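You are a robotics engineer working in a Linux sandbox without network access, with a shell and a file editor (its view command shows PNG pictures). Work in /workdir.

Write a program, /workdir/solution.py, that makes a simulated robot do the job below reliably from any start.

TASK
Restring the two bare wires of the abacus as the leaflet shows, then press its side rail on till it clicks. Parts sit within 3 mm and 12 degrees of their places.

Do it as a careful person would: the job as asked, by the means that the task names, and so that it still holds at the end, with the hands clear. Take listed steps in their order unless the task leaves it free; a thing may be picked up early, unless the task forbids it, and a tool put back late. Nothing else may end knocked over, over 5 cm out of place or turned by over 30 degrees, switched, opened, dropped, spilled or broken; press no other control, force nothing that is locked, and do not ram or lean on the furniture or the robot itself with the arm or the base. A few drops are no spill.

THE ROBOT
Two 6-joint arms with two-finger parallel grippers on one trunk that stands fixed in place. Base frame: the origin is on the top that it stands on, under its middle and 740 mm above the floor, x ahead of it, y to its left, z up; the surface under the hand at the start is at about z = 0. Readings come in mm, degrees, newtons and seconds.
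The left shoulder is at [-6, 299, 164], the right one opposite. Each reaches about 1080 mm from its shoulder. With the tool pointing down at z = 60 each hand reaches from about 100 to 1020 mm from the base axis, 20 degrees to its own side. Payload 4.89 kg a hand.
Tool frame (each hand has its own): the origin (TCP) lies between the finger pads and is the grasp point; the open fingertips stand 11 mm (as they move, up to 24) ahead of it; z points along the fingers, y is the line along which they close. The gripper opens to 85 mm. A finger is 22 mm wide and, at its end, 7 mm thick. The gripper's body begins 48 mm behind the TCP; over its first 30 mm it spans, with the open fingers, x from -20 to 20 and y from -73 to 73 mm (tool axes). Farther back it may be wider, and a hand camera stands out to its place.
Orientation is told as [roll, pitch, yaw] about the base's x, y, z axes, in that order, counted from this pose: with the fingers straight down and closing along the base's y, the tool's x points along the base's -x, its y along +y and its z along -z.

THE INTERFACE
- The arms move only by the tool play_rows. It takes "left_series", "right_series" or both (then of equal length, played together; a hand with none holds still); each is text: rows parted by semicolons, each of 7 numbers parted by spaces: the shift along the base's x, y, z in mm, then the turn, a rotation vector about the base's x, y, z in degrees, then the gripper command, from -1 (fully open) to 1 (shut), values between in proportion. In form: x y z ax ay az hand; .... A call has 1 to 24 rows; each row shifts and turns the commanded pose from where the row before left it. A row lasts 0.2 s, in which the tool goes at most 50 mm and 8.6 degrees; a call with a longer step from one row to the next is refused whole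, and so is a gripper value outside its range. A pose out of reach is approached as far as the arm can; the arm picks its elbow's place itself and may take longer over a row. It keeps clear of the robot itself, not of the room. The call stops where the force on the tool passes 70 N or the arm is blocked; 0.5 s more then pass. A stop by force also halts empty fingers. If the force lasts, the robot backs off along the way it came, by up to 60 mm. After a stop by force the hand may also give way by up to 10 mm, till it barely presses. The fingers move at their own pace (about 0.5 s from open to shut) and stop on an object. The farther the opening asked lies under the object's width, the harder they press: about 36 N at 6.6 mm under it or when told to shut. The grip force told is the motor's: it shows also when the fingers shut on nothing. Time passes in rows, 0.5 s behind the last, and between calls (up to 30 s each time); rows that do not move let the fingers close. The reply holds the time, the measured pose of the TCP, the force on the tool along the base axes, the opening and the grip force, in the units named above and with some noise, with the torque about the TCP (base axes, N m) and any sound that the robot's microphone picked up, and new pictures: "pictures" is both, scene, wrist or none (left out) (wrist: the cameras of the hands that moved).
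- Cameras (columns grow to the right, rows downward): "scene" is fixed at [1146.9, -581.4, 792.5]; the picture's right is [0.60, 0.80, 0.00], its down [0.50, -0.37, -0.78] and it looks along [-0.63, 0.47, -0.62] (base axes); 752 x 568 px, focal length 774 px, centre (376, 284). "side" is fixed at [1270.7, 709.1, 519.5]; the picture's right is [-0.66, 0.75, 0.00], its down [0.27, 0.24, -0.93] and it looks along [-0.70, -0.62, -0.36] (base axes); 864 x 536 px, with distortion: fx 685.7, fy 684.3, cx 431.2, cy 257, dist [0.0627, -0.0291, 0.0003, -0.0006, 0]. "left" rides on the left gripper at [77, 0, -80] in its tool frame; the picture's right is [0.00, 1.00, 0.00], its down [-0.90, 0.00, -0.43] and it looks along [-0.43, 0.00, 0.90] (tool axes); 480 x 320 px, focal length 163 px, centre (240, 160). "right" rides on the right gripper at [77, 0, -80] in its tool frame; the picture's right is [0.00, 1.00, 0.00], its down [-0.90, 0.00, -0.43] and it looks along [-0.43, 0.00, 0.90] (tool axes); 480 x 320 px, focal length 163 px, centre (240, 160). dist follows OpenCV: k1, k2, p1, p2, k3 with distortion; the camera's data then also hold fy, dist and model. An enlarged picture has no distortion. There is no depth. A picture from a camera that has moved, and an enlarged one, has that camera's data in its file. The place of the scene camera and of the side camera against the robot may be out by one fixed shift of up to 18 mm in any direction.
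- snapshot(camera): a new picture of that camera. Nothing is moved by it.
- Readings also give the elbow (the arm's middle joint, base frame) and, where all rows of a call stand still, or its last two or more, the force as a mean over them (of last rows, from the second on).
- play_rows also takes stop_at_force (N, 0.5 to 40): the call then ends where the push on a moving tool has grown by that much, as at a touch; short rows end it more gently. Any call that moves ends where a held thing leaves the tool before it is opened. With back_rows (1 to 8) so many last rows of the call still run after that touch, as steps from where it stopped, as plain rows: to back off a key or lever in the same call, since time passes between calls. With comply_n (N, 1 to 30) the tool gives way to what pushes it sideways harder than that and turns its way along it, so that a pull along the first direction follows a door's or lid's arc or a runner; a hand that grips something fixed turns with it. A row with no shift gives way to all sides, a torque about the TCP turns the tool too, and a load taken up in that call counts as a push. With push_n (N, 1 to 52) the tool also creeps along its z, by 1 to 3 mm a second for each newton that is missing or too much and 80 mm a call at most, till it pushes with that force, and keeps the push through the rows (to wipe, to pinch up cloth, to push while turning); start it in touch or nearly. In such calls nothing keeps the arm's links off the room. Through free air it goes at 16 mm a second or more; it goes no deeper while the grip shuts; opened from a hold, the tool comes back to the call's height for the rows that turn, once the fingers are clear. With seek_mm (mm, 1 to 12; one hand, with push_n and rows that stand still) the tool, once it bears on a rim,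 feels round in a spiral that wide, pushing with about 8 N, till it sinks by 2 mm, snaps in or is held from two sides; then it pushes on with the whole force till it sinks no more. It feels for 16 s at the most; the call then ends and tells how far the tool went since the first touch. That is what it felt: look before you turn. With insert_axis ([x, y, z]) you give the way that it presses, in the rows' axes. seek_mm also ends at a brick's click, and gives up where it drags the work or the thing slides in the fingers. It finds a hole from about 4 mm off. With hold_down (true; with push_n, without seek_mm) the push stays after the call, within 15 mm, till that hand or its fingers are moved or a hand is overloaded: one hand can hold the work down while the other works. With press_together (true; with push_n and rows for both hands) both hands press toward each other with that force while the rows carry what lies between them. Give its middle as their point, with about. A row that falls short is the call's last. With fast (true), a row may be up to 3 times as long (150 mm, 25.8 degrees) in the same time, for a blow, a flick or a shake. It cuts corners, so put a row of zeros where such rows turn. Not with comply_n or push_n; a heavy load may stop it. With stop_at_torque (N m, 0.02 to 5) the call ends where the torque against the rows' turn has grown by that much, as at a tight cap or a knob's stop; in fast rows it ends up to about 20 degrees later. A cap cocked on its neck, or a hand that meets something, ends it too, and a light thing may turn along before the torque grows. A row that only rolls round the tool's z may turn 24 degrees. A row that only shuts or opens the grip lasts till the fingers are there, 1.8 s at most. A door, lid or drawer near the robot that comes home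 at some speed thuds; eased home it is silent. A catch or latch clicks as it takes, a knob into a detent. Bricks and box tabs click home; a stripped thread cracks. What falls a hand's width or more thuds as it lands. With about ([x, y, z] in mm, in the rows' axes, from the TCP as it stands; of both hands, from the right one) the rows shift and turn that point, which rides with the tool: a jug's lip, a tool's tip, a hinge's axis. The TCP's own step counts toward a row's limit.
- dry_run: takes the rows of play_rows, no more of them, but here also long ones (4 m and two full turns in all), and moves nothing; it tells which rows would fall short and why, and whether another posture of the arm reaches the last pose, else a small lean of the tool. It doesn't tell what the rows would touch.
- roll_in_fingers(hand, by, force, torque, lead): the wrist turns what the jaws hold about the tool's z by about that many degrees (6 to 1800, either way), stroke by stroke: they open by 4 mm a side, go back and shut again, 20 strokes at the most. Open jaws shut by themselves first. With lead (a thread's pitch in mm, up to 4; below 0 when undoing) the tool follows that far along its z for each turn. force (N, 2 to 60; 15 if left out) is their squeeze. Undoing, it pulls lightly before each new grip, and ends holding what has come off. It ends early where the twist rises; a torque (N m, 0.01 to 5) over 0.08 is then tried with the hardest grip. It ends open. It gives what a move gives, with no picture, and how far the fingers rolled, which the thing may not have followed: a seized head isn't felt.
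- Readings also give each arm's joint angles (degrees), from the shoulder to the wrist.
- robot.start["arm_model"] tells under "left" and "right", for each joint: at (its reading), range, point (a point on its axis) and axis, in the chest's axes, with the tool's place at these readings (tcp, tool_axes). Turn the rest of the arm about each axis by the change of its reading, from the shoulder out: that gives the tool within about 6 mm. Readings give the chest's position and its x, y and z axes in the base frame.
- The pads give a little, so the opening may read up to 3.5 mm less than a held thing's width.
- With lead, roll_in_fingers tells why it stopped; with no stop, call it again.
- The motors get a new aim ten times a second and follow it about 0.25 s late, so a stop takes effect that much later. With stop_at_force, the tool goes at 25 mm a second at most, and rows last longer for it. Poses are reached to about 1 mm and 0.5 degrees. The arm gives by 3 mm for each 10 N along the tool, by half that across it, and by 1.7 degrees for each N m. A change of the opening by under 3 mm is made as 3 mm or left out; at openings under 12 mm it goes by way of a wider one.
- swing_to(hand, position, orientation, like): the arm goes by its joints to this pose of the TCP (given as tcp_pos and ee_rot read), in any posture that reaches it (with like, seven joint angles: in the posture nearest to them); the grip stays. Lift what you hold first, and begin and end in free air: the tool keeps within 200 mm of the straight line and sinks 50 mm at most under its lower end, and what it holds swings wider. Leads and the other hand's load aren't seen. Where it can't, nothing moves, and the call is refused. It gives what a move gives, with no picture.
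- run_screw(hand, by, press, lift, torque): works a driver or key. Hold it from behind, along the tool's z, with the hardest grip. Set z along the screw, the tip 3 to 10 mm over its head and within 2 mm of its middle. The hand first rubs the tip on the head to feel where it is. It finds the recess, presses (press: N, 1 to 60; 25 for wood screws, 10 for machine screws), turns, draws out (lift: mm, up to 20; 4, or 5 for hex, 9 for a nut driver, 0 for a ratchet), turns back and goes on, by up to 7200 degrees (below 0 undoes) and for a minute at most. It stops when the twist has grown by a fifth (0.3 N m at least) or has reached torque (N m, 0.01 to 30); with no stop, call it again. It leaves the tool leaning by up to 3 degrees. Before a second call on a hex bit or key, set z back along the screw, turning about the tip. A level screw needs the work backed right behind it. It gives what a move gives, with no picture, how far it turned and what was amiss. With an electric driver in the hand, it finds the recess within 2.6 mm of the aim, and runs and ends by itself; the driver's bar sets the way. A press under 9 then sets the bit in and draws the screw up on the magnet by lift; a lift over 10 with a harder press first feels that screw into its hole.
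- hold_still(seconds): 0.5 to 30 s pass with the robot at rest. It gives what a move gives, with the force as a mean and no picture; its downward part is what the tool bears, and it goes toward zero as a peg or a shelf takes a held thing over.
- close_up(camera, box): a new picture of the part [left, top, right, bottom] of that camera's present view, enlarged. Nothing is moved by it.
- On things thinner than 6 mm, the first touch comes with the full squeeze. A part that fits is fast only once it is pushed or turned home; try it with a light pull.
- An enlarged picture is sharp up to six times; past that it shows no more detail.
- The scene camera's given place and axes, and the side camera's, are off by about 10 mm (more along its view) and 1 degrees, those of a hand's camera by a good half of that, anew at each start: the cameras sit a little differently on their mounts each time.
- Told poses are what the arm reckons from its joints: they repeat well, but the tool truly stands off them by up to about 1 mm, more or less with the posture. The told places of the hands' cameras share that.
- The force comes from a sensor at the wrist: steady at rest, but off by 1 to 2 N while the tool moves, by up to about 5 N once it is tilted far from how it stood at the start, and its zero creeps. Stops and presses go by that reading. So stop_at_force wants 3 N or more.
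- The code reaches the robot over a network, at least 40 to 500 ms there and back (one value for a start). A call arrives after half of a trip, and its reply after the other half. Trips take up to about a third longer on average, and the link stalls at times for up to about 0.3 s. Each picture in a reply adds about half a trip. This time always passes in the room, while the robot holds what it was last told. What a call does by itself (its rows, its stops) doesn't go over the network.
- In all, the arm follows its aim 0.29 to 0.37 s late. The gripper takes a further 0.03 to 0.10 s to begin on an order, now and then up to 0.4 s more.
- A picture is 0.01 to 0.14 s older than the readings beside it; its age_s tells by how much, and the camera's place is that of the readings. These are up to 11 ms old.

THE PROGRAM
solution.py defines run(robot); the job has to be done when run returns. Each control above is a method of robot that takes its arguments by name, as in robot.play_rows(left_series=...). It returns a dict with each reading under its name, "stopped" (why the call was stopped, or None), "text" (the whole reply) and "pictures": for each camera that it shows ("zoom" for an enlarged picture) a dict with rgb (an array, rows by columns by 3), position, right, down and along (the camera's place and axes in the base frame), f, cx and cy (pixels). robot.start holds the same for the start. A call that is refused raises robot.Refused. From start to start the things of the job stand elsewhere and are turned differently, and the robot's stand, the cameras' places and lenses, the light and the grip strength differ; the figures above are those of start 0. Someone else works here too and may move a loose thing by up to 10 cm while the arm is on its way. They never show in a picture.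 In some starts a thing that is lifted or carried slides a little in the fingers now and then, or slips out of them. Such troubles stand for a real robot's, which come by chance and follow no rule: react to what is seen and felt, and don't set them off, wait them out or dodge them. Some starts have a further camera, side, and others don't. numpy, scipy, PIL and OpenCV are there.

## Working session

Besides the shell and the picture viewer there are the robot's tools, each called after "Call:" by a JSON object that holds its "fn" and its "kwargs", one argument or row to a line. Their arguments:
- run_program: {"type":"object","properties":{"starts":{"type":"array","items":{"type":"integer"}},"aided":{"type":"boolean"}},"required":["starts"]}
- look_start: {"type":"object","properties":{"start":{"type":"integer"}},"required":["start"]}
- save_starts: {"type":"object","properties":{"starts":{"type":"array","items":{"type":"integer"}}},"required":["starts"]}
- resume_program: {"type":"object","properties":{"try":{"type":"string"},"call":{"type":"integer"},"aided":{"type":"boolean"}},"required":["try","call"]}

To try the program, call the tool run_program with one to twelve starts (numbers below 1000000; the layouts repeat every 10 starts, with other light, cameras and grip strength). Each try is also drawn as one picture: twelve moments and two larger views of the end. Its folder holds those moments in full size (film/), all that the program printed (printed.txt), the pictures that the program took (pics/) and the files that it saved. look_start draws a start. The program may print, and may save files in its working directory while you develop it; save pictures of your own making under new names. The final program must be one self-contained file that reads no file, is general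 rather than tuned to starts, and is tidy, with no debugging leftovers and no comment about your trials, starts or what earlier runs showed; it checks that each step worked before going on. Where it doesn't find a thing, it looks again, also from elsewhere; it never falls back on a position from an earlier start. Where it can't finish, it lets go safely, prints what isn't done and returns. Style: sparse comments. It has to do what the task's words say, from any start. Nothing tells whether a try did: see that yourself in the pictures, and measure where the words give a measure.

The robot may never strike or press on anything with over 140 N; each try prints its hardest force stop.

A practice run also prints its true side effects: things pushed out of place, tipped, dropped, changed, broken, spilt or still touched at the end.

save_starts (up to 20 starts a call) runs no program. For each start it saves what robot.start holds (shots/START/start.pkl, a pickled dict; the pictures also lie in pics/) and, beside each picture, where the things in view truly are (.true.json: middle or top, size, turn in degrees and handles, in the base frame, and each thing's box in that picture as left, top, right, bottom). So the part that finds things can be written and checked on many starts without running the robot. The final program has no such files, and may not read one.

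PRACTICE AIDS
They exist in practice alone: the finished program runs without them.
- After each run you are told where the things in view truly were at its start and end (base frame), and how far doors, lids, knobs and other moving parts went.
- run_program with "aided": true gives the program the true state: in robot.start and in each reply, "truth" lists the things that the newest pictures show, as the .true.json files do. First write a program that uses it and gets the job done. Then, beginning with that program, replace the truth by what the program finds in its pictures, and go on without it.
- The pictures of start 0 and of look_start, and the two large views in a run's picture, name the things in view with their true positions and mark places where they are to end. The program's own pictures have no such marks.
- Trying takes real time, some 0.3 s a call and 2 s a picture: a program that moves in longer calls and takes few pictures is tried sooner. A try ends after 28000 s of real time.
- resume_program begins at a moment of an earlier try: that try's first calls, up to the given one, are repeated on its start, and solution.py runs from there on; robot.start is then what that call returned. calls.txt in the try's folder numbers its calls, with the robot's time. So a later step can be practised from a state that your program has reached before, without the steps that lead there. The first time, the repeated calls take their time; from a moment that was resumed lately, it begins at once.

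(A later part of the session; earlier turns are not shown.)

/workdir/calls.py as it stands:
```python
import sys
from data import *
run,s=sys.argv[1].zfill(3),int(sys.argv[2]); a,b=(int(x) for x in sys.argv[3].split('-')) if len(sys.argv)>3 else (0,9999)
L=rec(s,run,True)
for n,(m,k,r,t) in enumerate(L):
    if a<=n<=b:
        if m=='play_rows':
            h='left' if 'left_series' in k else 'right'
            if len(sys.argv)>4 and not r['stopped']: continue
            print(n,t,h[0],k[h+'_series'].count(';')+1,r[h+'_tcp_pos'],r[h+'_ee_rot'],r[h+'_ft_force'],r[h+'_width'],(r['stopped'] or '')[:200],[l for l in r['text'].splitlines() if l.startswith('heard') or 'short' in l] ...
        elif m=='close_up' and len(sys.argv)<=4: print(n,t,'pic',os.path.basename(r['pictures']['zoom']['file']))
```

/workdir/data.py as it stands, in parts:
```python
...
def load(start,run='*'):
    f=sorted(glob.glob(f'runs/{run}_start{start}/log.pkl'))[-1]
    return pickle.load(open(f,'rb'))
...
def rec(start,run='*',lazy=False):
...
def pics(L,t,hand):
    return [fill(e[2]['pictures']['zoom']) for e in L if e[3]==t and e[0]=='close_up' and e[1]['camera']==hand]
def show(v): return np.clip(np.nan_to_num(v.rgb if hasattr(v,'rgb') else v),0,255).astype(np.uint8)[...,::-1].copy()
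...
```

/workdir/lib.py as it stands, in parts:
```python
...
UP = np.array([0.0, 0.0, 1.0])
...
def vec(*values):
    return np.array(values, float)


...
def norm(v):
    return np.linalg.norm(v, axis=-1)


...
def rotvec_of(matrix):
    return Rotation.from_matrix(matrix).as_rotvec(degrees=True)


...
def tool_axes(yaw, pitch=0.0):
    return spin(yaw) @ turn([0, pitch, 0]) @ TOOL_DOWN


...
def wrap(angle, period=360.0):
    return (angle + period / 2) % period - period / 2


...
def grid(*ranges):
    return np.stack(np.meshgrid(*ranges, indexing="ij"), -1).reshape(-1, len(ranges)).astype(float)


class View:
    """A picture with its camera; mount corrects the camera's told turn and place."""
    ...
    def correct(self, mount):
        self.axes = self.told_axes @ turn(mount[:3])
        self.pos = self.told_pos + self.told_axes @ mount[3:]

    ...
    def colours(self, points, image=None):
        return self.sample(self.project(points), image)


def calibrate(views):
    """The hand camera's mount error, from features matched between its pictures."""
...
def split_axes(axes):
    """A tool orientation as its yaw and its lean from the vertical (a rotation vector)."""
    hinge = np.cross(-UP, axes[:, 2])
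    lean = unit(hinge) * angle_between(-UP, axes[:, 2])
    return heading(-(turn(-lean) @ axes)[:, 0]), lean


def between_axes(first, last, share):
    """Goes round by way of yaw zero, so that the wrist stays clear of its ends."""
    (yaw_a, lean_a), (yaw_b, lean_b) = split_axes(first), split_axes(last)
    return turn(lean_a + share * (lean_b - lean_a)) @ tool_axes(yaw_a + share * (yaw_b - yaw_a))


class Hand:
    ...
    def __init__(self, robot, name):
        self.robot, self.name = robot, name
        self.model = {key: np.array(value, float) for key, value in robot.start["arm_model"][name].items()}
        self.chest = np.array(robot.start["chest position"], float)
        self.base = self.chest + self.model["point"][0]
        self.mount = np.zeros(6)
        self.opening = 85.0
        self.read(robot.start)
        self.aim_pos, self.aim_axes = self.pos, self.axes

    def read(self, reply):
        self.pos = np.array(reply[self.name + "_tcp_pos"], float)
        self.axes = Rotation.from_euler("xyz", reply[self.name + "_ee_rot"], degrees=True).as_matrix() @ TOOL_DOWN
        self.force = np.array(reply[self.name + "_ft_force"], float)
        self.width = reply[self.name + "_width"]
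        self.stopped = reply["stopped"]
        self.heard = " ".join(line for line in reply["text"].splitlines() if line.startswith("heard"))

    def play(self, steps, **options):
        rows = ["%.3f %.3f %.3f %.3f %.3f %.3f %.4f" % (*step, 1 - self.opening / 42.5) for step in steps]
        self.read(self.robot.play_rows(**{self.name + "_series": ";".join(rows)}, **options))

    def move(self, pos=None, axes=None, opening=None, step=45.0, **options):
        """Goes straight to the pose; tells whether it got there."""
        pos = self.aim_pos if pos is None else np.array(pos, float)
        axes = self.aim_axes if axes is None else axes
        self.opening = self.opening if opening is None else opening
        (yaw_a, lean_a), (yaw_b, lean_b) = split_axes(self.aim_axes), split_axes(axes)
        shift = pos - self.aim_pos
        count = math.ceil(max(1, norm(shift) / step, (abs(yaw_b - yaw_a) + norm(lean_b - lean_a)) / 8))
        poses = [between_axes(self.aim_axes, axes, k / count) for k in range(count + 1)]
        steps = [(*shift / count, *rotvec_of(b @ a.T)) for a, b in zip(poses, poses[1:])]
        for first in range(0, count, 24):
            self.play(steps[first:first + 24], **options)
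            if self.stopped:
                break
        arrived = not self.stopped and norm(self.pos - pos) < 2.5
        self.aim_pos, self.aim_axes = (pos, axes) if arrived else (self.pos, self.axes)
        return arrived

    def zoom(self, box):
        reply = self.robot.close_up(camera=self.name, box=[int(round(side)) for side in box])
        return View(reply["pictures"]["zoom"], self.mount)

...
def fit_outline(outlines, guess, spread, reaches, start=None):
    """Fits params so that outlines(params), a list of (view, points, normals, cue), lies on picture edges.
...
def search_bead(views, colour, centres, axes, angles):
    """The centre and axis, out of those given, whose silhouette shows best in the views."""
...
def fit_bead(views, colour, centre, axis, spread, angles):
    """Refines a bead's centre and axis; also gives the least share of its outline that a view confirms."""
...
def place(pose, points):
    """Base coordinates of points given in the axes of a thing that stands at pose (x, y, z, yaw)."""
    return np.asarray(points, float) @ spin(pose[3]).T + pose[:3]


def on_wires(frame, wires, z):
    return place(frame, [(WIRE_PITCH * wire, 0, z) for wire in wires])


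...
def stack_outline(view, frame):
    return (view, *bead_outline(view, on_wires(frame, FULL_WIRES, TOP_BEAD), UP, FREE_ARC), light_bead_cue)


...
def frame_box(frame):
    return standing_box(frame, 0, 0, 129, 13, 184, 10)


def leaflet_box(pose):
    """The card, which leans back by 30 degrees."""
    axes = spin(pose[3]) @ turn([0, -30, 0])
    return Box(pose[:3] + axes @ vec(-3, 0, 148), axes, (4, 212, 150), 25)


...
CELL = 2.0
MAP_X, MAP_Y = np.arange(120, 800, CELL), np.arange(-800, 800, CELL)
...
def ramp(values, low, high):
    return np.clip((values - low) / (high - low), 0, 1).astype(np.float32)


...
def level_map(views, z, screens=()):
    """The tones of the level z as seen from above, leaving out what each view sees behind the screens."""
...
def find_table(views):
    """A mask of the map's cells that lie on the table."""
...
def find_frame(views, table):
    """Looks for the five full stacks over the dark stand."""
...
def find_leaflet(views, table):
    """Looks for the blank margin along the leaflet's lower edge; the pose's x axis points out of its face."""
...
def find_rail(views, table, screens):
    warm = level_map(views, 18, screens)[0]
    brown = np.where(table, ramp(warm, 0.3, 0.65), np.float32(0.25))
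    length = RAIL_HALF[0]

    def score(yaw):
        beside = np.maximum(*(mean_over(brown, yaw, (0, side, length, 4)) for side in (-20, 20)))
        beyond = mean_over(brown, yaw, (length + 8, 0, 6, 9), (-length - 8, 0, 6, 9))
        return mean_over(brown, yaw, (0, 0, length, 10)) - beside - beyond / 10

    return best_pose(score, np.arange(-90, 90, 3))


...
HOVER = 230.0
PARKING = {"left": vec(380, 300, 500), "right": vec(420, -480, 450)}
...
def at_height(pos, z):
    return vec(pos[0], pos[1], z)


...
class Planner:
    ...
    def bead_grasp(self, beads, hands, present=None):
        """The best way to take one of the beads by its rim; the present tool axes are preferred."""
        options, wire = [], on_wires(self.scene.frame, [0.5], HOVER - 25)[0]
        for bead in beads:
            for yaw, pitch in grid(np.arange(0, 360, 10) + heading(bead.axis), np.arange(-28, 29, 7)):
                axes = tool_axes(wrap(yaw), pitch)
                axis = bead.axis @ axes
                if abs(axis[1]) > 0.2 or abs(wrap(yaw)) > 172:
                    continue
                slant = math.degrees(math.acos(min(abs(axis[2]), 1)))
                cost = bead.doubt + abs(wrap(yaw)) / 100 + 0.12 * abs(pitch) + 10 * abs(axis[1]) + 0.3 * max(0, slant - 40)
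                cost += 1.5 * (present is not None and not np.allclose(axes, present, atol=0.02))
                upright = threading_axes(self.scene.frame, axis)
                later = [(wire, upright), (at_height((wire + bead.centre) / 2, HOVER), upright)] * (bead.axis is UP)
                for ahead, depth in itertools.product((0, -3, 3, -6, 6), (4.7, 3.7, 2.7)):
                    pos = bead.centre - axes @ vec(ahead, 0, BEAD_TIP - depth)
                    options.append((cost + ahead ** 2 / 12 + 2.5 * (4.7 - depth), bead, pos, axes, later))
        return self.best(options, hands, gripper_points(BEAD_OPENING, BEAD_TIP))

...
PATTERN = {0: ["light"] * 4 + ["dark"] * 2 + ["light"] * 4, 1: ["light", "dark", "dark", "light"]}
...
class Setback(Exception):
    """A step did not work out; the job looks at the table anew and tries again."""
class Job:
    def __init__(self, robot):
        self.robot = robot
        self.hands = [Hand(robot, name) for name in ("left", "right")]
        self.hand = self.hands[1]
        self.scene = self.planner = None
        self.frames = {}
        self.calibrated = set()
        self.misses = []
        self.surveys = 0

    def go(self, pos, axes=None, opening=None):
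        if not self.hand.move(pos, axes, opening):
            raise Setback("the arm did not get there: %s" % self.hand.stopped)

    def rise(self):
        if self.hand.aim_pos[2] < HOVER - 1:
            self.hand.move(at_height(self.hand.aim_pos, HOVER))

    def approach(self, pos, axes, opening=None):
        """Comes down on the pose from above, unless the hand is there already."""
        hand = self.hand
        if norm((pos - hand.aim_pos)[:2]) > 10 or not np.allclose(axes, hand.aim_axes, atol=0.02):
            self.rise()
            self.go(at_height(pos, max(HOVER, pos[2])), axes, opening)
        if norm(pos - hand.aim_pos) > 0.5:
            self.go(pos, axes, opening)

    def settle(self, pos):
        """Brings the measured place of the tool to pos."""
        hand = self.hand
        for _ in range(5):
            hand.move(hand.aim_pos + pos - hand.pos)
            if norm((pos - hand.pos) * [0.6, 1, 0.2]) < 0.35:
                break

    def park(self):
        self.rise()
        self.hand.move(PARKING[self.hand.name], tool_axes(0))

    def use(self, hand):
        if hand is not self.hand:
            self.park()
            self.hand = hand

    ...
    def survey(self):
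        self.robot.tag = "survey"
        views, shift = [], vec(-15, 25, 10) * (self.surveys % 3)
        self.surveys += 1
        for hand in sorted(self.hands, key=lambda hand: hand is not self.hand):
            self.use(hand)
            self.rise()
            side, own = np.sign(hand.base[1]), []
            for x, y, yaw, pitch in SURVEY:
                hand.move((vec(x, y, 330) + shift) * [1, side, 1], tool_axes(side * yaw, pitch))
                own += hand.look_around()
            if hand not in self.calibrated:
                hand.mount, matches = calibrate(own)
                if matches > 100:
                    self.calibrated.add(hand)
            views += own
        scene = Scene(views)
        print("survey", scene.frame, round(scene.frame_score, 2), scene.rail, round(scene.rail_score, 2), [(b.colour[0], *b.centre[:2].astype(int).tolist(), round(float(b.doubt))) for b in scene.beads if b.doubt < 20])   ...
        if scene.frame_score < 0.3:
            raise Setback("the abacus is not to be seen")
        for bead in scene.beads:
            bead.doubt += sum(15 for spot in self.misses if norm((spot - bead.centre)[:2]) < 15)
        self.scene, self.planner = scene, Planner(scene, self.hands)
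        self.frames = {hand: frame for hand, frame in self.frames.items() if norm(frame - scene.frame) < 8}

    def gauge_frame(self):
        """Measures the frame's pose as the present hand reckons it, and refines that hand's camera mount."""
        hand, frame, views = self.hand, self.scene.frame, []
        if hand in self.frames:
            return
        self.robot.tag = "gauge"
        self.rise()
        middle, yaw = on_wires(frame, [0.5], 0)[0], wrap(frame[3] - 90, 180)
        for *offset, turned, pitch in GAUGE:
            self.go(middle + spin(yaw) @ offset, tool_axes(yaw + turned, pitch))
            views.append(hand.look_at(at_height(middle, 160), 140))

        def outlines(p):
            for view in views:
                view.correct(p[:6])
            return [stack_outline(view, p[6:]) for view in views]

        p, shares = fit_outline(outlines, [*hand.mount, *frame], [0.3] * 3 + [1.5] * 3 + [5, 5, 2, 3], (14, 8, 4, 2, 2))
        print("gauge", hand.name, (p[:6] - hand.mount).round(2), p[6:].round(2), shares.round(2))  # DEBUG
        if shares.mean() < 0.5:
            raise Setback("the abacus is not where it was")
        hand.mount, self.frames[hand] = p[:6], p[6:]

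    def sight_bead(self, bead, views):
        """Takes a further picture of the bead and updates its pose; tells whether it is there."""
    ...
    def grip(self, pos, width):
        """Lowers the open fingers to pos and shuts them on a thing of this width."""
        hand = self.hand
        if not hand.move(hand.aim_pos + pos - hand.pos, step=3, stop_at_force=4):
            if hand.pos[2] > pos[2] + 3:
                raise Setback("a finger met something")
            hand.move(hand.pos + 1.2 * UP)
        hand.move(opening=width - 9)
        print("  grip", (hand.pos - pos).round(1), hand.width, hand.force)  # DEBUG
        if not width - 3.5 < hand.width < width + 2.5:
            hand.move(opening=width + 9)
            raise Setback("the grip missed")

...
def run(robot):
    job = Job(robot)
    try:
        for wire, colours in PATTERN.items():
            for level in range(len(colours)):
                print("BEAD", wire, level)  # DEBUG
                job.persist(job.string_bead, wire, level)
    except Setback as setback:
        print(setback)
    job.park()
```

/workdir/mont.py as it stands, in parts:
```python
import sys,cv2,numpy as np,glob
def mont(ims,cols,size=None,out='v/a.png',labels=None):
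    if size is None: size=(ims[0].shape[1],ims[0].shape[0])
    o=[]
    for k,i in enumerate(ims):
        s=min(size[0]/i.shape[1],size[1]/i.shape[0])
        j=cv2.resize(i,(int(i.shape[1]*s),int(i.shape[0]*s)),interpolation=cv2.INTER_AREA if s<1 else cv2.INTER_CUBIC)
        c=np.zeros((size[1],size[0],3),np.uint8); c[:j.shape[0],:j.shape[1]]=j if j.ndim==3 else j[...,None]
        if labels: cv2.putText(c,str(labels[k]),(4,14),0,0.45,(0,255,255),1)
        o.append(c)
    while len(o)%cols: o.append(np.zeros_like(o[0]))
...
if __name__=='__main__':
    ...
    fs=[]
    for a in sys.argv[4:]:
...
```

View /workdir/runs/010_start0/film.png

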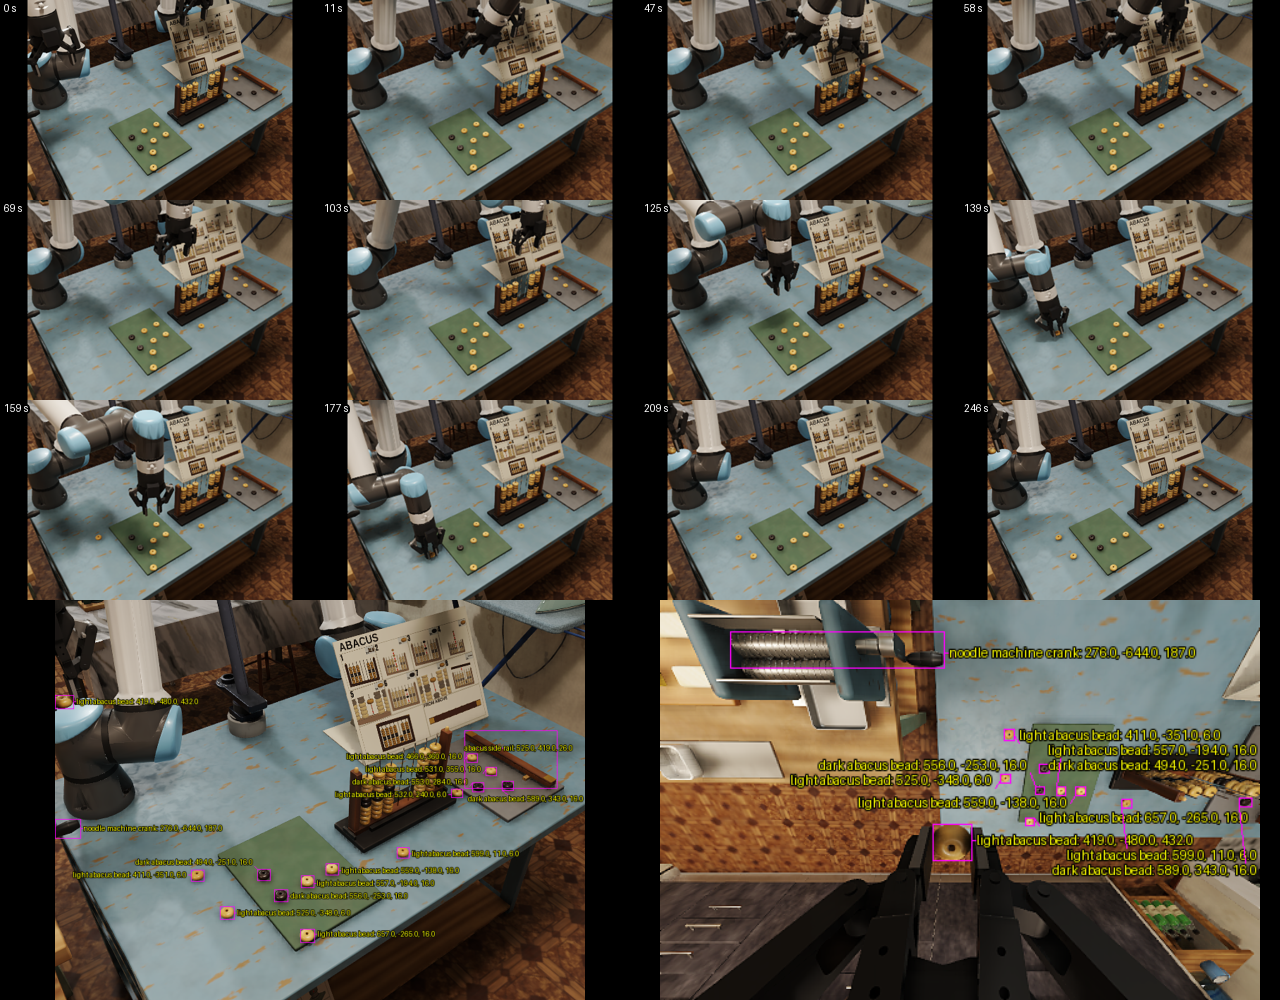

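```bash
cd /workdir
cat > t_v.py <<'E'
from data import *
from lib import *
M=pickle.load(open('mounts2.pkl','rb'))
for s in range(30,40):
    L=rec(s,'009'); T=L[0][2]['truth']
    vs=[View(p,M[s,h][0]) for h in ('left','right') for p in pics(L,'survey',h)]
    r=[x for x in T if 'rail' in x['name']][0]; fr=[x for x in T if 'frame' in x['name']][0]['centre']
    m=level_map(vs,20)
    def at(P):
        i=np.round((P[:,0]-MAP_X[0])/CELL).astype(int); j=np.round((P[:,1]-MAP_Y[0])/CELL).astype(int)
        return np.median(m[:,np.clip(i,0,len(MAP_X)-1),j],1)
    print(s,'rail',at(place(vec(*r['centre'],r['yaw']),grid(range(-100,100,5),[-5,0,5],[0]))),'grey',at(grid(range(420,640,10),fr[1]+275+np.arange(-60,40,10),[0])),'green',at(grid(range(420,640,10),fr[1]-275+np.arange(-60,40,10),[0])))
E
python3 t_v.py
```

```text
30 rail [ 0.97  0.6  -0.39] grey [ 0.33  0.23 -0.17] green [ 0.3  -0.02 -0.38]
31 rail [ 1.02  0.65 -0.6 ] grey [ 0.33  0.22 -0.14] green [ 0.3  -0.03 -0.38]
32 rail [ 0.92  0.56 -0.52] grey [ 0.25  0.17 -0.06] green [ 0.28 -0.04 -0.42]
33 rail [ 1.19  0.71 -0.79] grey [ 0.24  0.17 -0.03] green [ 0.25 -0.04 -0.4 ]
34 rail [ 0.96  0.54 -0.36] grey [ 0.25  0.17 -0.01] green [ 0.27 -0.04 -0.41]
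35 rail [ 0.96  0.59 -0.53] grey [ 0.31  0.22 -0.16] green [ 0.27 -0.05 -0.35]
36 rail [ 0.83  0.47 -0.23] grey [ 0.23  0.16 -0.02] green [ 0.27 -0.02 -0.35]
37 rail [ 0.86  0.53 -0.2 ] grey [ 0.33  0.22 -0.06] green [ 0.28 -0.05 -0.45]
38 rail [ 1.21  0.72 -0.37] grey [ 0.31  0.21 -0.1 ] green [ 0.28 -0.04 -0.39]
39 rail [ 0.92  0.58 -0.45] grey [ 0.3   0.21 -0.02] green [ 0.27 -0.05 -0.45]
```

```bash
cd /workdir && python3 - <<'E'
s=open('src/40_map.py').read()
s=s.replace('''    warm = level_map(views, 18, screens)[0]
    brown = np.where(table, ramp(warm, 0.3, 0.65), np.float32(0.25))
''','''    warm = level_map(views, 20, screens)[0]
    brown = np.where(ndimage.binary_erosion(table, iterations=7), ramp(warm, 0.4, 0.85), np.float32(0.2))
''')
open('src/40_map.py','w').write(s)

s=open('src/15_hand.py').read()
s=s.replace('''        self.read(robot.start)
        self.aim_pos, self.aim_axes = self.pos, self.axes
''','''        self.read(robot.start)
''')
a=s.index('    def move'); b=s.index('    def zoom')
s=s[:a]+'''    def move(self, pos=None, axes=None, opening=None, step=40.0, **options):
        """Goes straight from the measured pose to the given one; tells whether it got there."""
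        pos = self.pos if pos is None else np.array(pos, float)
        axes = self.axes if axes is None else axes
        self.opening = self.opening if opening is None else opening
        (yaw_a, lean_a), (yaw_b, lean_b) = split_axes(self.axes), split_axes(axes)
        shift = pos - self.pos
        count = math.ceil(max(1, norm(shift) / step, (abs(yaw_b - yaw_a) + norm(lean_b - lean_a)) / 8))
        poses = [between_axes(self.axes, axes, k / count) for k in range(count + 1)]
        steps = [(*shift / count, *rotvec_of(b @ a.T)) for a, b in zip(poses, poses[1:])]
        for first in range(0, count, 24):
            self.play(steps[first:first + 24], **options)
            if self.stopped:
                return False
        return norm(self.pos - pos) < 6 and self.holds(axes)

    def holds(self, axes):
        return norm(rotvec_of(self.axes @ axes.T)) < 3

'''+s[b:]
open('src/15_hand.py','w').write(s)

s=open('src/50_plan.py').read()
s=s.replace("cost += 1.5 * (present is not None and not np.allclose(axes, present, atol=0.02))","cost += 1.5 * (present is not None and not np.allclose(axes, present, atol=0.03))")
open('src/50_plan.py','w').write(s)

s=open('src/60_job.py').read()
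a=s.index('    def go('); b=s.index('    def use(')
s=s[:a]+'''    def go(self, pos, axes=None, opening=None):
        if not self.hand.move(pos, axes, opening):
            raise Setback("the arm did not get there (%s)" % self.hand.stopped)

    def rise(self):
        if self.hand.pos[2] < HOVER - 5:
            self.hand.move(at_height(self.hand.pos, HOVER))

    def approach(self, pos, axes, opening=None):
        """Comes down on the pose from above, unless the hand is there already."""
        hand = self.hand
        if norm((pos - hand.pos)[:2]) > 12 or not hand.holds(axes):
            self.rise()
            self.go(at_height(pos, max(HOVER, pos[2])), axes, opening)
        if norm(pos - hand.pos) > 2:
            self.go(pos, axes, opening)

    def settle(self, pos):
        """Brings the measured place of the tool to pos."""
        hand = self.hand
        for _ in range(6):
            hand.move(pos)
            if norm((pos - hand.pos) * [0.6, 1, 0.2]) < 0.35:
                break

    def park(self):
        self.rise()
        self.go(PARKING[self.hand.name], tool_axes(0))

'''+s[b:]
s=s.replace('''        self.hand = self.hands[1]
''','''        self.hand = self.hands[0]
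''')
s=s.replace("hand.move((vec(x, y, 330) + shift)","self.go((vec(x, y, 330) + shift)")
s=s.replace("hand.move(hand.aim_pos + pos - hand.pos, step=3","hand.move(pos, step=3").replace("aim_pos","pos")
s=s.replace('''    job = Job(robot)
    try:
''','''    job = Job(robot)
    try:
        job.use(job.hands[1])
''')
open('src/60_job.py','w').write(s)
E
grep -n "aim_" src/*.py; python3 build.py rec.py; cat > t_v.py <<'E'
from data import *
from lib import *
M=pickle.load(open('mounts2.pkl','rb'))
for s in range(30,40):
    L=rec(s,'009'); T=L[0][2]['truth']
    vs=[View(p,M[s,h][0]) for h in ('left','right') for p in pics(L,'survey',h)]
    r=[x for x in T if 'rail' in x['name']][0]
    table=find_table(vs); fr=find_frame(vs,table); lf=find_leaflet(vs,table); sc=[frame_box(fr[0]),leaflet_box(lf[0])]
    p,score=find_rail(vs,table,sc)
    print(s,p[:2]-r['centre'][:2],wrap(p[3]-r['yaw'],180),score)
E
python3 t_v.py
```

```text
30 [-1.  3.] -0.6000000000000227 0.85874057
31 [-2.  3.] 0.0 0.8767505
32 [1. 1.] 0.6000000000000227 0.8587167
33 [-2. -1.] -0.4000000000000057 0.975182
34 [-4.  3.] -0.5999999999999943 0.8516067
35 [-3.  1.] 1.2000000000000028 0.9054199
36 [ 0. -1.] 2.1999999999999886 0.8208606
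37 [1. 2.] 0.39999999999997726 0.8875599
38 [-1. -3.] 0.0 0.9475368
39 [1. 0.] 0.39999999999997726 0.83210737
```

Call:
{"fn": "run_program", "kwargs": {
  "starts": [0]
}}

```text
start 0: the program ran to its end; ended at 594 s after 395 calls; force stops 0; side effects: none; picture: runs/011_start0/film.png
truly, at the start (base frame, mm): light abacus bead middle [493.0, -136.0, 16.0], turned 90.0 degrees; light abacus bead middle [559.0, -138.0, 16.0], turned 90.0 degrees; light abacus bead middle [466.0, 360.0, 16.0], turned 53.0 degrees; light abacus bead middle [657.0, -265.0, 16.0], turned 150.0 degrees; dark abacus bead middle [494.0, -251.0, 16.0], turned 90.0 degrees; dark abacus bead middle [553.0, 284.0, 16.0], turned 90.0 degrees; light abacus bead middle [557.0, -194.0, 16.0], turned 90.0 degrees; light abacus bead middle [599.0, 11.0, 6.0], turned -5.0 degrees; light abacus bead middle [532.0, 240.0, 6.0], turned 113.0 degrees; light abacus bead middle [494.0, -194.0, 16.0], turned 90.0 degrees; light abacus bead middle [601.0, -228.0, 16.0], turned -33.0 degrees; dark abacus bead middle [589.0, 343.0, 16.0], turned 90.0 degrees; dark abacus bead middle [556.0, -253.0, 16.0], turned 90.0 degrees; light abacus bead middle [442.0, 312.0, 16.0], turned -67.0 degrees; abacus side rail middle [525.0, 419.0, 26.0], turned -180.0 degrees; open abacus frame middle [505.0, 80.0, 100.0], turned 90.0 degrees
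truly, at the end (base frame, mm): light abacus bead middle [506.0, 80.0, 60.0], turned 73.0 degrees; light abacus bead middle [506.0, 80.0, 72.0], turned 93.0 degrees; light abacus bead middle [505.0, 80.0, 48.0], turned 80.0 degrees; light abacus bead middle [504.0, 110.0, 36.0], turned 158.0 degrees; dark abacus bead middle [504.0, 111.0, 48.0], turned 91.0 degrees; dark abacus bead middle [505.0, 80.0, 95.0], turned 90.0 degrees; light abacus bead middle [506.0, 80.0, 119.0], turned 88.0 degrees; light abacus bead middle [505.0, 80.0, 131.0], turned -65.0 degrees; light abacus bead middle [505.0, 111.0, 72.0], turned -157.0 degrees; light abacus bead middle [504.0, 80.0, 107.0], turned 91.0 degrees; light abacus bead middle [505.0, 80.0, 143.0], turned -23.0 degrees; dark abacus bead middle [505.0, 80.0, 84.0], turned 89.0 degrees; dark abacus bead middle [504.0, 111.0, 60.0], turned 91.0 degrees; light abacus bead middle [505.0, 80.0, 36.0], turned -67.0 degrees; abacus side rail middle [525.0, 419.0, 26.0], turned -180.0 degrees; noodle machine crank middle [276.0, -644.0, 187.0], turned to 0.0 degrees (shut 0.0, open 360.0)
truly, parts that move: noodle machine crank turns from 0 (shut) to 360 (open) degrees: 0 at the start, 0 to 0 on the way, 0 at the end
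.14 -0.23] [0.03 0.01 0.  ] 0.64 22.8
  settled [-0.19 -0.01 -0.06]
  insert True [ -0.19   0.19 -19.36] [-0.2 -0.1  0. ] 22.8
  released 
BEAD 1 0
  sight light [ 657.8 -264.7   17.3] tilt 6 share 1.00
  sight light [ 657.9 -264.8   16.8] tilt 6 share 0.85
  plan right -0.0 [ 0. -0.  0.] [ 0.   0.  19.2]
  grip [-1.2 -0.2  0.7] 22.5 [0.  0.3 0.2]
  wires [-0.08 -0.06 -0.   -0.  ] [0.98 0.92]
  held [-0.68  0.12 -0.05] [ 0.01 -0.01  0.  ] 0.29 22.5
  lay -0.0 [0. 0. 1.] [407.3  48.   25.9] -0.09758622792172744
Trying again: a bead did not go on its wire
survey [506.  80.   0.  90.] 0.53 [528. 422.   0.   0.] 0.86 [('l', 408, 48, 0), ('d', 496, -252, 0), ('d', 558, -252, 0), ('l', 534, 238, 0), ('d', 506, -542, 5), ('l', 264, -540, 6), ('d', 246, -586, 6), ('d', 480, 226, 17), ('l', 530, -538, 17)]
  sight light [408.9  47.7   6. ] tilt 4 share 1.00
  sight light [408.7  47.6   6.9] tilt 4 share 1.00
  plan left -0.0 [ 0. -0.  0.] [ 0.   0.  19.2]
  grip [ 0.1 -0.2 -0. ] 22.5 [ 0.2  0.4 -0.7]
  wires [-0.04 -0.13 -0.    0.  ] [1.   0.92]
  held [ 0.1   0.03 -0.29] [0.04 0.01 0.  ] 0.51 22.5
  settled [-0.15  0.38 -0.39]
  insert True [ -0.25  -0.22 -19.09] [-0.1  0.1 -1. ] 22.5
  released heard: thud
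BEAD 1 1
  sight dark [ 495.9 -251.5   13.9] tilt 7 share 1.00
  sight dark [ 496.  -251.5   15.7] tilt 2 share 0.54
  plan left -0.0 [ 0. -0.  0.] [ 0.   0.  19.2]
  grip [0.3 0.2 0.7] 24.5 [0.3 0.3 0. ]
  wires [ 0.03  0.08 -0.    0.02] [1.   0.92]
  held [ 0.19 -0.08 -0.12] [ 0.02 -0.    0.  ] 0.74 24.5
  settled [-0.23  0.13  0.03]
  insert True [ -0.13   0.03 -18.97] [-0.4  0.7 -0.2] 24.5
  released heard: thud
BEAD 1 2
  sight dark [ 558.4 -253.3   14. ] tilt 8 share 1.00
  sight dark [ 558.4 -253.1   15. ] tilt 2 share 0.58
  plan left -0.0 [ 0. -0.  0.] [ 0.   0.  19.2]
  grip [1.  0.1 0.6] 24.5 [ 0.2  0.3 -0.7]
  wires [-0.16  0.02 -0.   -0.01] [1.   0.92]
  held [-0.62 -0.29 -0.21] [ 0.03 -0.    0.  ] 0.71 24.5
  settled [-0.19  0.17  0.72]
  insert True [  0.21  -0.13 -18.88] [-0.3  0.4 -0.2] 24.5
  released heard: thud
BEAD 1 3
  sight light [533.3 238.9   5.8] tilt 52 share 0.88
  sight light [533.1 239.7   7.2] tilt 2 share 0.72
  plan left -90.0 [-21.  -0.   0.] [ 6.  -0.  21.2]
  grip [-0.  -0.4 -0.8] 22.5 [ 0.   0.5 -0.5]
  wires [ 0.4   0.12  0.   -0.04] [1.   0.98]
  held [ 1.04 -0.06 -0.4 ] [ 0.03 -0.01 -0.01] 0.6 22.5
  settled [-0.1   0.01  0.02]
  insert True [-2.000e-01  1.000e-02 -1.898e+01] [-0.7  0.7 -1.1] 22.5
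  released heard: thud
```

```bash
cd /workdir; grep -v "^survey" runs/011_start0/printed.txt | cut -c1-150 | head -95; cat > t_v.py <<'E'
from data import *
L=rec(0,'011')
th=[e[2]['pictures']['zoom'] for e in L if e[0]=='close_up' and e[3]=='thread']
ct=[e[2]['pictures']['zoom'] for e in L if e[0]=='close_up' and e[3]=='count']
mont([show(p['rgb']) for p in th[:2]+th[8:10]+th[-2:]+th[-8:-6]],4,(420,280))
mont([show(p['rgb']) for p in ct],4,(420,280),out='v/b.png')
E
python3 t_v.py
```

```text
BEAD 0 0
gauge left [-0.07 -0.01  0.01  0.21 -0.39  0.03] [ 5.0612e+02  8.0040e+01 -1.3000e-01  8.9990e+01] [1.   0.84 0.94 1.   0.93]
  sight light [443.1 312.4  17.3] tilt 6 share 1.00
  sight light [443.2 312.3  16.8] tilt 4 share 0.82
  plan left -0.0 [ 0. -0.  0.] [ 0.   0.  19.2]
  grip [ 1.3 -0.   0.1] 22.5 [-0.7 -0.6  0. ]
  wires [-0.07  0.12 -0.    0.02] [0.95 0.91]
  held [ 0.43  0.07 -0.24] [0.04 0.   0.  ] 0.51 22.5
  settled [-0.49 -0.4  -0.58]
  insert True [ 1.000e-02 -1.000e-01 -1.898e+01] [-0.2  0.  -0.6] 22.5
  released heard: thud
BEAD 0 1
  sight light [467.  360.1  17.3] tilt 7 share 1.00
  sight light [467.  360.2  16.9] tilt 4 share 0.96
  plan left -0.0 [ 0. -0.  0.] [ 0.   0.  19.2]
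  grip [ 0.4  0.1 -1.3] 24.0 [-0.1 -0.3  0. ]
  wires [ 0.06 -0.02 -0.    0.01] [0.93 0.92]
  held [-0.17  0.12 -0.27] [0.04 0.01 0.  ] 0.65 22.8
  settled [0.23 0.07 0.06]
  insert True [  0.43  -0.13 -18.94] [-0.6 -0.3 -0.1] 22.8
  released heard: thud
BEAD 0 2
  sight light [ 493.7 -135.6   17.8] tilt 7 share 1.00
  sight light [ 493.8 -135.8   17. ] tilt 5 share 0.90
  plan left -0.0 [ 0. -0.  0.] [ 0.   0.  19.2]
  grip [ 0.9 -0.2 -0.7] 24.5 [-0.3 -0.4 -0.3]
  wires [-0.12 -0.04 -0.    0.01] [0.95 0.92]
  held [-0.88 -0.22 -0.28] [ 0.04 -0.01  0.  ] 0.58 24.5
  settled [-0.29  0.22  0.57]
  insert True [  0.31  -0.18 -19.23] [ 0.1  0.3 -0.2] 24.0
  released heard: thud
BEAD 0 3
  sight light [ 559.8 -138.1   17.8] tilt 7 share 1.00
  sight light [ 560.1 -137.9   16.6] tilt 5 share 0.85
  plan left -0.0 [ 0. -0.  0.] [ 0.   0.  19.2]
  grip [-0.8 -0.4  0.4] 24.5 [-0.9 -0.2  0.3]
  wires [ 0.04  0.07 -0.   -0.01] [0.91 0.92]
  held [-0.25 -0.12 -0.22] [ 0.03 -0.    0.  ] 0.58 24.5
  settled [-0.17 -0.06  0.01]
  insert True [ -0.17  -0.36 -19.69] [-0.3  0.1 -0.3] 24.5
  released heard: thud
BEAD 0 4
  sight dark [591.5 343.   14.2] tilt 7 share 0.92
  sight dark [591.3 343.   16. ] tilt 1 share 0.61
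  plan left -0.0 [ 0. -0.  0.] [ 0.   0.  19.2]
  grip [-0.1 -0.3 -0.2] 24.5 [-0.3  0.4 -0.3]
  wires [ 0.17 -0.03 -0.    0.01] [0.92 0.92]
  held [-0.6   0.3  -0.16] [0.03 0.   0.  ] 0.76 24.5
  settled [ 0.02  0.09 -0.34]
  insert True [ 2.200e-01 -1.000e-02 -1.894e+01] [-0.7 -0.5 -0.5] 24.5
  released heard: thud
BEAD 0 5
  sight dark [555.2 284.   14.4] tilt 7 share 0.93
  sight dark [555.  284.2  16.2] tilt 2 share 0.57
  plan left -0.0 [ 0. -0.  0.] [ 0.   0.  19.2]
  grip [-0.7  0.3  0.2] 24.5 [-0.7  0.6  0.8]
  wires [-0.3  -0.46 -0.    0.01] [0.93 0.89]
  held [-0.49 -0.1  -0.13] [ 0.03 -0.    0.  ] 0.75 24.5
  settled [ 0.3  -0.14  0.13]
  insert True [  0.4   -0.14 -18.37] [-0.2  0.1  0.2] 24.5
  released 
BEAD 0 6
  sight light [ 495.2 -194.3   17.5] tilt 6 share 1.00
  sight light [ 495.6 -194.2   15.7] tilt 6 share 0.67
  plan left -0.0 [ 0. -0.  0.] [ 0.   0.  19.2]
  grip [-0.6  1.   0.7] 24.5 [-0.4  0.3 -0.4]
  wires [ 0.25 -0.12 -0.   -0.02] [0.95 0.94]
  held [-0.35 -0.22 -0.27] [0.04 0.   0.  ] 0.6 24.5
  settled [ 0.26 -0.65 -0.13]
  insert True [ -0.24  -0.15 -20.13] [-0.6  0.2 -0.3] 24.5
  released 
BEAD 0 7
  sight light [ 557.6 -194.4   17.5] tilt 7 share 1.00
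  sight light [ 557.6 -194.3   17.2] tilt 5 share 0.88
  plan left -0.0 [ 0. -0.  0.] [ 0.   0.  19.2]
  grip [-0.5  0.   0.9] 24.5 [-0.9  0.2 -0.2]
  wires [ 0.1   0.25 -0.   -0.  ] [0.95 0.89]
  held [-0.59  0.28 -0.31] [ 0.04 -0.    0.  ] 0.6 24.5
  settled [ 0.12 -0.06  0.11]
  insert True [  0.02  -0.66 -19.19] [-0.4 -0.3 -0.6] 24.5
  released 
BEAD 0 8
  sight light [600.8  10.8   6. ] tilt 1 share 1.00
  sight light [600.6  10.6   7.3] tilt 5 share 0.78
  plan left 59.99999999999999 [ 0. -0.  0.] [ 0.   0.  19.2]
  grip [ 0.2 -0.8  0.5] 22.8 [-0.4  0.1 -0.5]
  wires [-0.23 -0.14 -0.   -0.02] [0.95 0.95]
  held [-0.71 -0.05 -0.28] [ 0.04 -0.01  0.  ] 0.58 22.8
  settled [ 0.26  0.22 -0.02]
  insert True [  0.16  -0.18 -19.22] [-0.2  0.   0.3] 22.8
  released 
BEAD 0 9
gauge right [-0.15 -0.04  0.05  0.43 -0.33  0.13] [505.21  79.65   0.85  89.98] [1.   0.96 1.   1.   1.  ]
  sight light [ 601.5 -227.6   18.1] tilt 7 share 1.00
  sight light [ 601.8 -227.6   16.7] tilt 8 share 0.82
```

View /workdir/v/a.png

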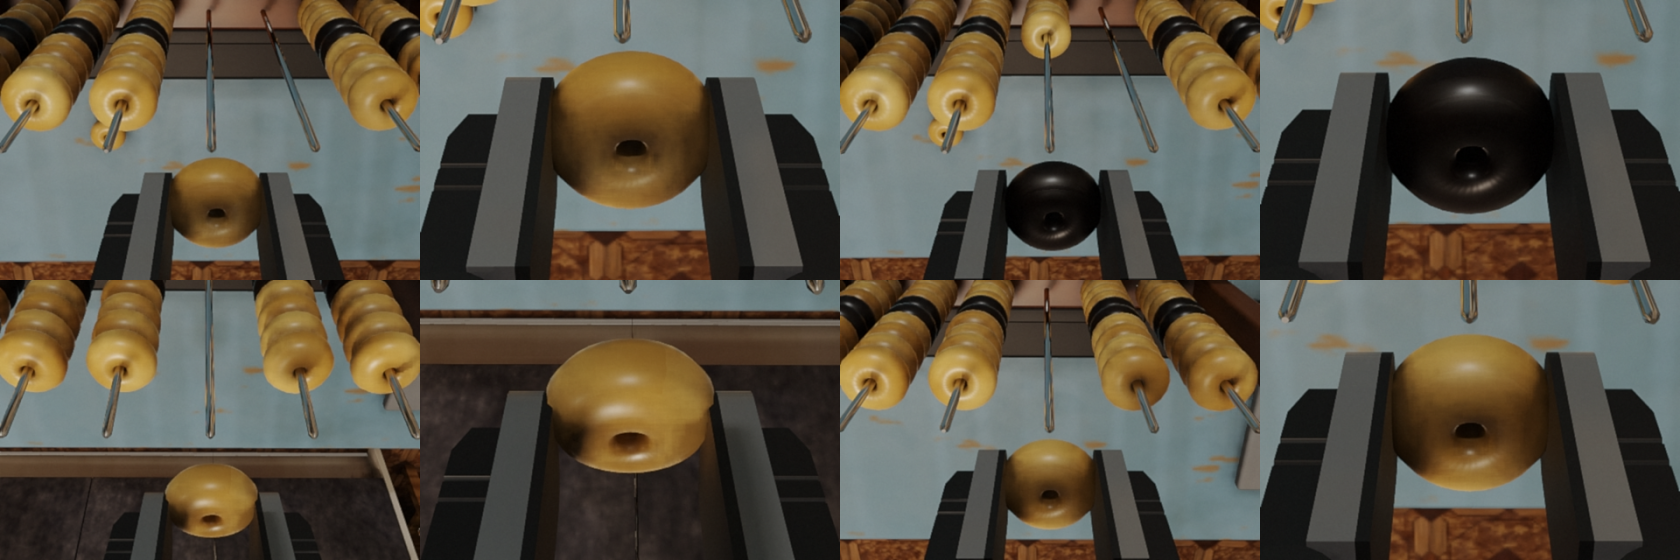

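View /workdir/v/b.png

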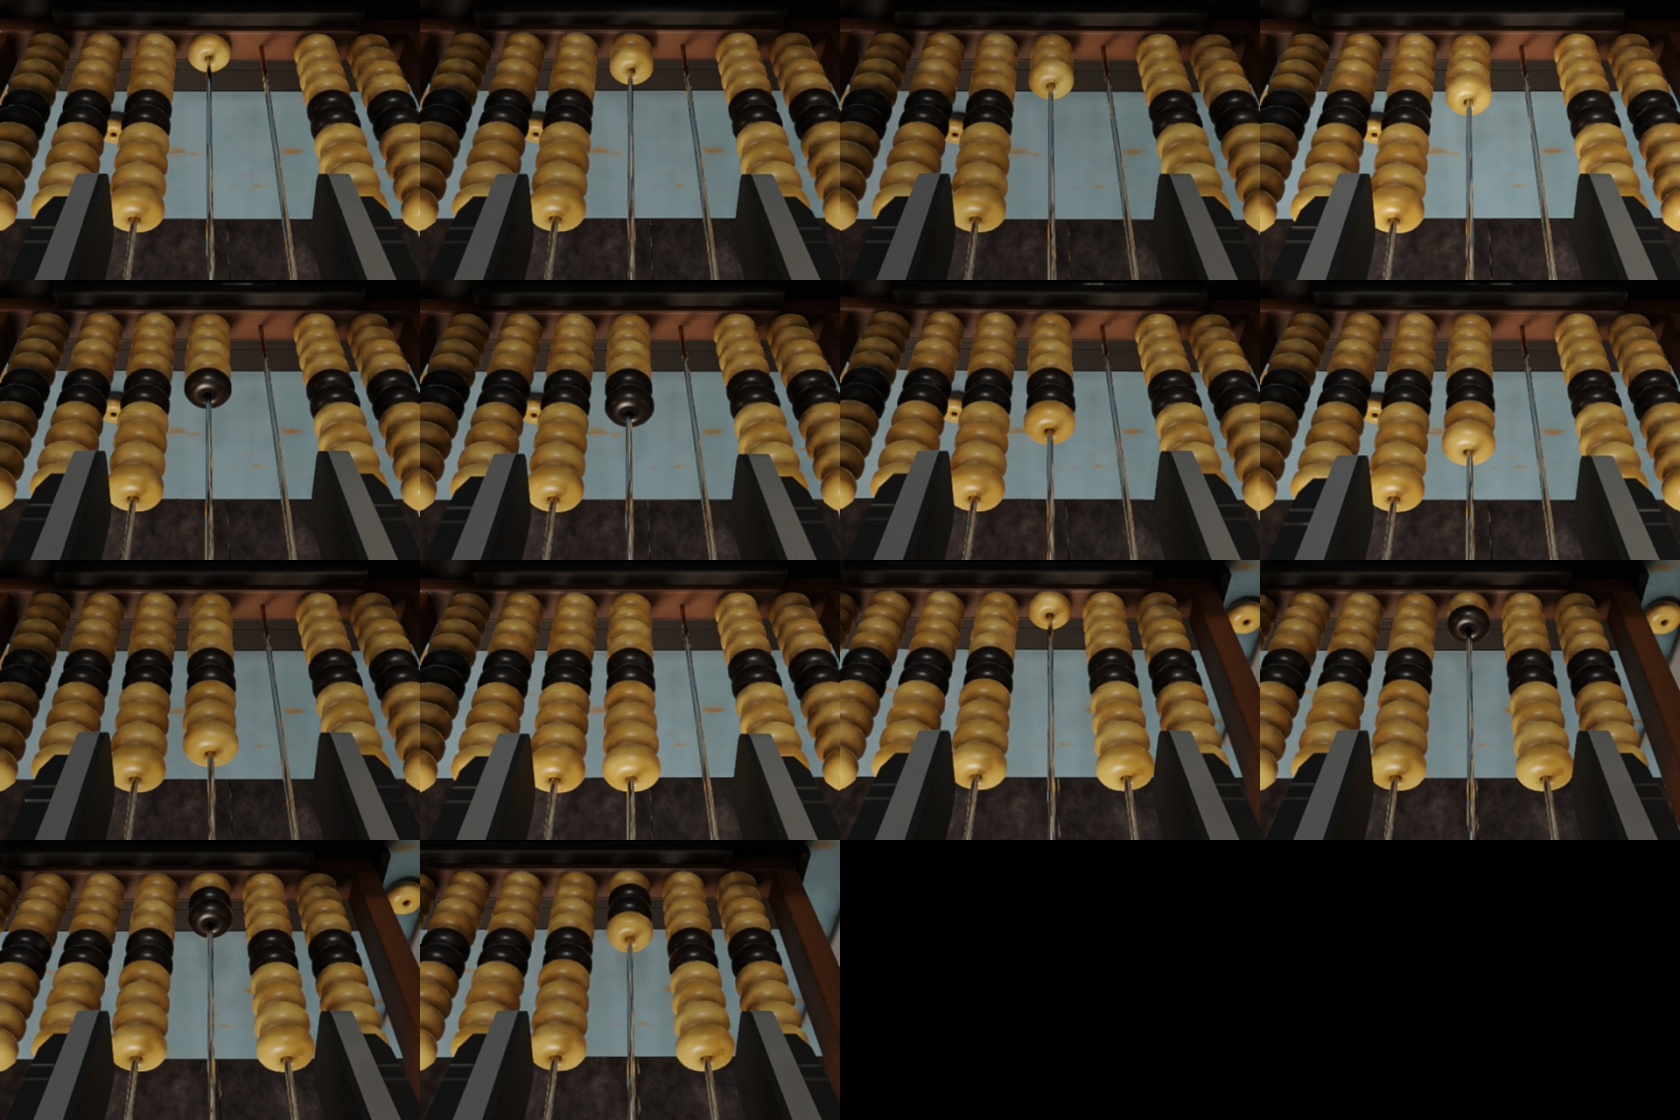

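```bash
cd /workdir && python3 - <<'E'
s=open('src/60_job.py').read()
s=s.replace('''        hand.mount, self.frames[hand] = p[:6], p[6:]
''','''        hand.mount, self.frames[hand] = p[:6], p[6:]
        self.robot.log.append(("note", {"hand": hand.name, "mount": p[:6], "frame": p[6:]}, {"pictures": {}}, "note"))  # DEBUG
''')
open('src/60_job.py','w').write(s)
E
cat > t_v.py <<'E'
from data import *
from lib import *
import lib
L=rec(0,'011')
M={};F={}
for h in ('left','right'):
    m,_=calibrate([View(p) for p in pics(L,'survey',h)[:8]])
    vs=[View(p) for p in pics(L,'gauge',h)[:5]]
    def out(p):
        for v in vs: v.correct(p[:6])
        return [stack_outline(v,p[6:]) for v in vs]
    p,sh=fit_outline(out,[*m,505,80,0,90],[.3]*3+[1.5]*3+[5,5,2,3],(14,8,4,2,2)); M[h]=p[:6];F[h]=p[6:]
pickle.dump((M,F),open('m11.pkl','wb'))
ct=[(e[1]['camera'],e[2]['pictures']['zoom']) for e in L if e[0]=='close_up' and e[3]=='count']
seq=[(w,l) for w in PATTERN for l in range(len(PATTERN[w]))]
ARC=np.r_[-85:-14:5,15:86:5]
for (h,p),(w,l) in zip(ct,seq):
    v=View(p,M[h]); o=[]
    for k in (l,l+1):
        if k<len(PATTERN[w]):
            c=on_wires(F[h],[w],36.2+11.9*k)[0]
            q,ax,sh=fit_bead([v],PATTERN[w][k],c,UP,(.5,.7,1,1,1),ARC); o+=[q-c,round(sh,2)]
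    print(w,l,*o)
# held
held=[];last=None
for e in L:
    if e[0]=='play_rows': last=e[2]
    if e[0]=='close_up' and e[3]=='thread' and e[1]['box'][2]-e[1]['box'][0]<100:
        h=e[1]['camera']; held.append((View(e[2]['pictures']['zoom'],M[h]),np.array(last[h+'_tcp_pos'])))
A=np.r_[-48:49:3,132:229:3]
for R,Hh,C in [(12.25,6.05,5),(12.25,6.05,3.2),(12.25,6.05,4),(12.0,6.0,5),(12.0,6.0,6),(12.25,6.05,6),(12.25,5.8,5),(12.25,6.3,5),(12.25,6.3,3.5)]:
    lib.BEAD_RADIUS,lib.BEAD_HALF,lib.BEAD_CORE=R,Hh,C
    r=[]
    for v,pos in held[:-1]:
        g=pos-[0,0,19.2]; col='dark' if v.colours(g+[0,0,0]).mean()<40 else 'light'
        c=search_bead([v],col,g+grid(np.arange(-5,5,.5),[0],[0]),[UP],A)[0]
        q,ax,sh=fit_bead([v],col,c,UP,(2,2,3,.1,.1),A); r.append((q[2]-g[2],sh))
    print(R,Hh,C,np.mean(r,0),np.std(r,0),np.array(r)[:,1])
E
python3 t_v.py; python3 mont.py 5 4 420 1-40
```

```text
0 0 [0.31 0.15 1.05] 1.0 [ 0. -0.  0.] 0.0
0 1 [0.24 0.54 0.86] 1.0 [-0.01  0.01 -0.05] 0.07
0 2 [0.19 0.43 0.75] 1.0 [-0.    0.01 -0.  ] 0.0
0 3 [ 0.3  -0.22  1.21] 1.0 [ 0.   -0.01  0.  ] 0.0
0 4 [-0.02 -0.19 -0.11] 0.87 [-0.  0. -0.] 0.0
0 5 [ 0.05 -0.09  0.16] 0.9 [-0.01  0.03 -0.07] 0.03
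0 6 [ 0.14 -0.51  0.61] 1.0 [-0.   -0.01 -0.  ] 0.0
0 7 [ 0.22 -0.95  1.12] 1.0 [0. 0. 0.] 0.07
0 8 [ 0.18 -0.48  0.98] 1.0 [0.   0.01 0.  ] 0.0
0 9 [0.22 0.03 1.39] 1.0
1 0 [ 0.17 -0.58  0.56] 1.0 [-0.   -0.01 -0.02] 0.03
1 1 [-0.06 -0.2  -0.23] 0.87 [0.01 0.01 0.02] 0.1
1 2 [-0.06 -0.01 -0.28] 1.0 [-0.    0.   -0.02] 0.0
1 3 [ 0.22 -0.06  0.88] 1.0
12.25 6.05 5 [1.92 0.88] [0.85 0.02] [0.89 0.89 0.92 0.88 0.89 0.88 0.85 0.88 0.88 0.86 0.91 0.85 0.85 0.86]
12.25 6.05 3.2 [2.49 0.77] [1.19 0.12] [0.79 0.47 0.52 0.83 0.85 0.82 0.82 0.86 0.86 0.82 0.67 0.76 0.82 0.83]
12.25 6.05 4 [2.42 0.83] [0.98 0.09] [0.83 0.5  0.86 0.86 0.89 0.89 0.82 0.86 0.85 0.86 0.79 0.85 0.85 0.85]
12.0 6.0 5 [2.07 0.78] [1.42 0.16] [0.86 0.5  0.53 0.91 0.85 0.83 0.86 0.91 0.89 0.5  0.61 0.92 0.85 0.83]
12.0 6.0 6 [1.94 0.82] [0.86 0.1 ] [0.83 0.52 0.83 0.88 0.89 0.83 0.85 0.88 0.88 0.82 0.95 0.82 0.74 0.82]
12.25 6.05 6 [0.77 0.87] [0.87 0.04] [0.88 0.86 0.83 0.85 0.83 0.8  0.86 0.89 0.92 0.88 0.95 0.91 0.82 0.83]
12.25 5.8 5 [2.23 0.84] [0.91 0.08] [0.85 0.55 0.91 0.86 0.89 0.89 0.82 0.86 0.86 0.86 0.83 0.85 0.85 0.85]
12.25 6.3 5 [1.23 0.88] [0.86 0.03] [0.91 0.91 0.88 0.89 0.83 0.83 0.86 0.89 0.89 0.88 0.94 0.91 0.83 0.83]
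12.25 6.3 3.5 [2.28 0.84] [0.92 0.09] [0.88 0.55 0.92 0.86 0.89 0.89 0.82 0.86 0.86 0.86 0.85 0.85 0.85 0.85]
```

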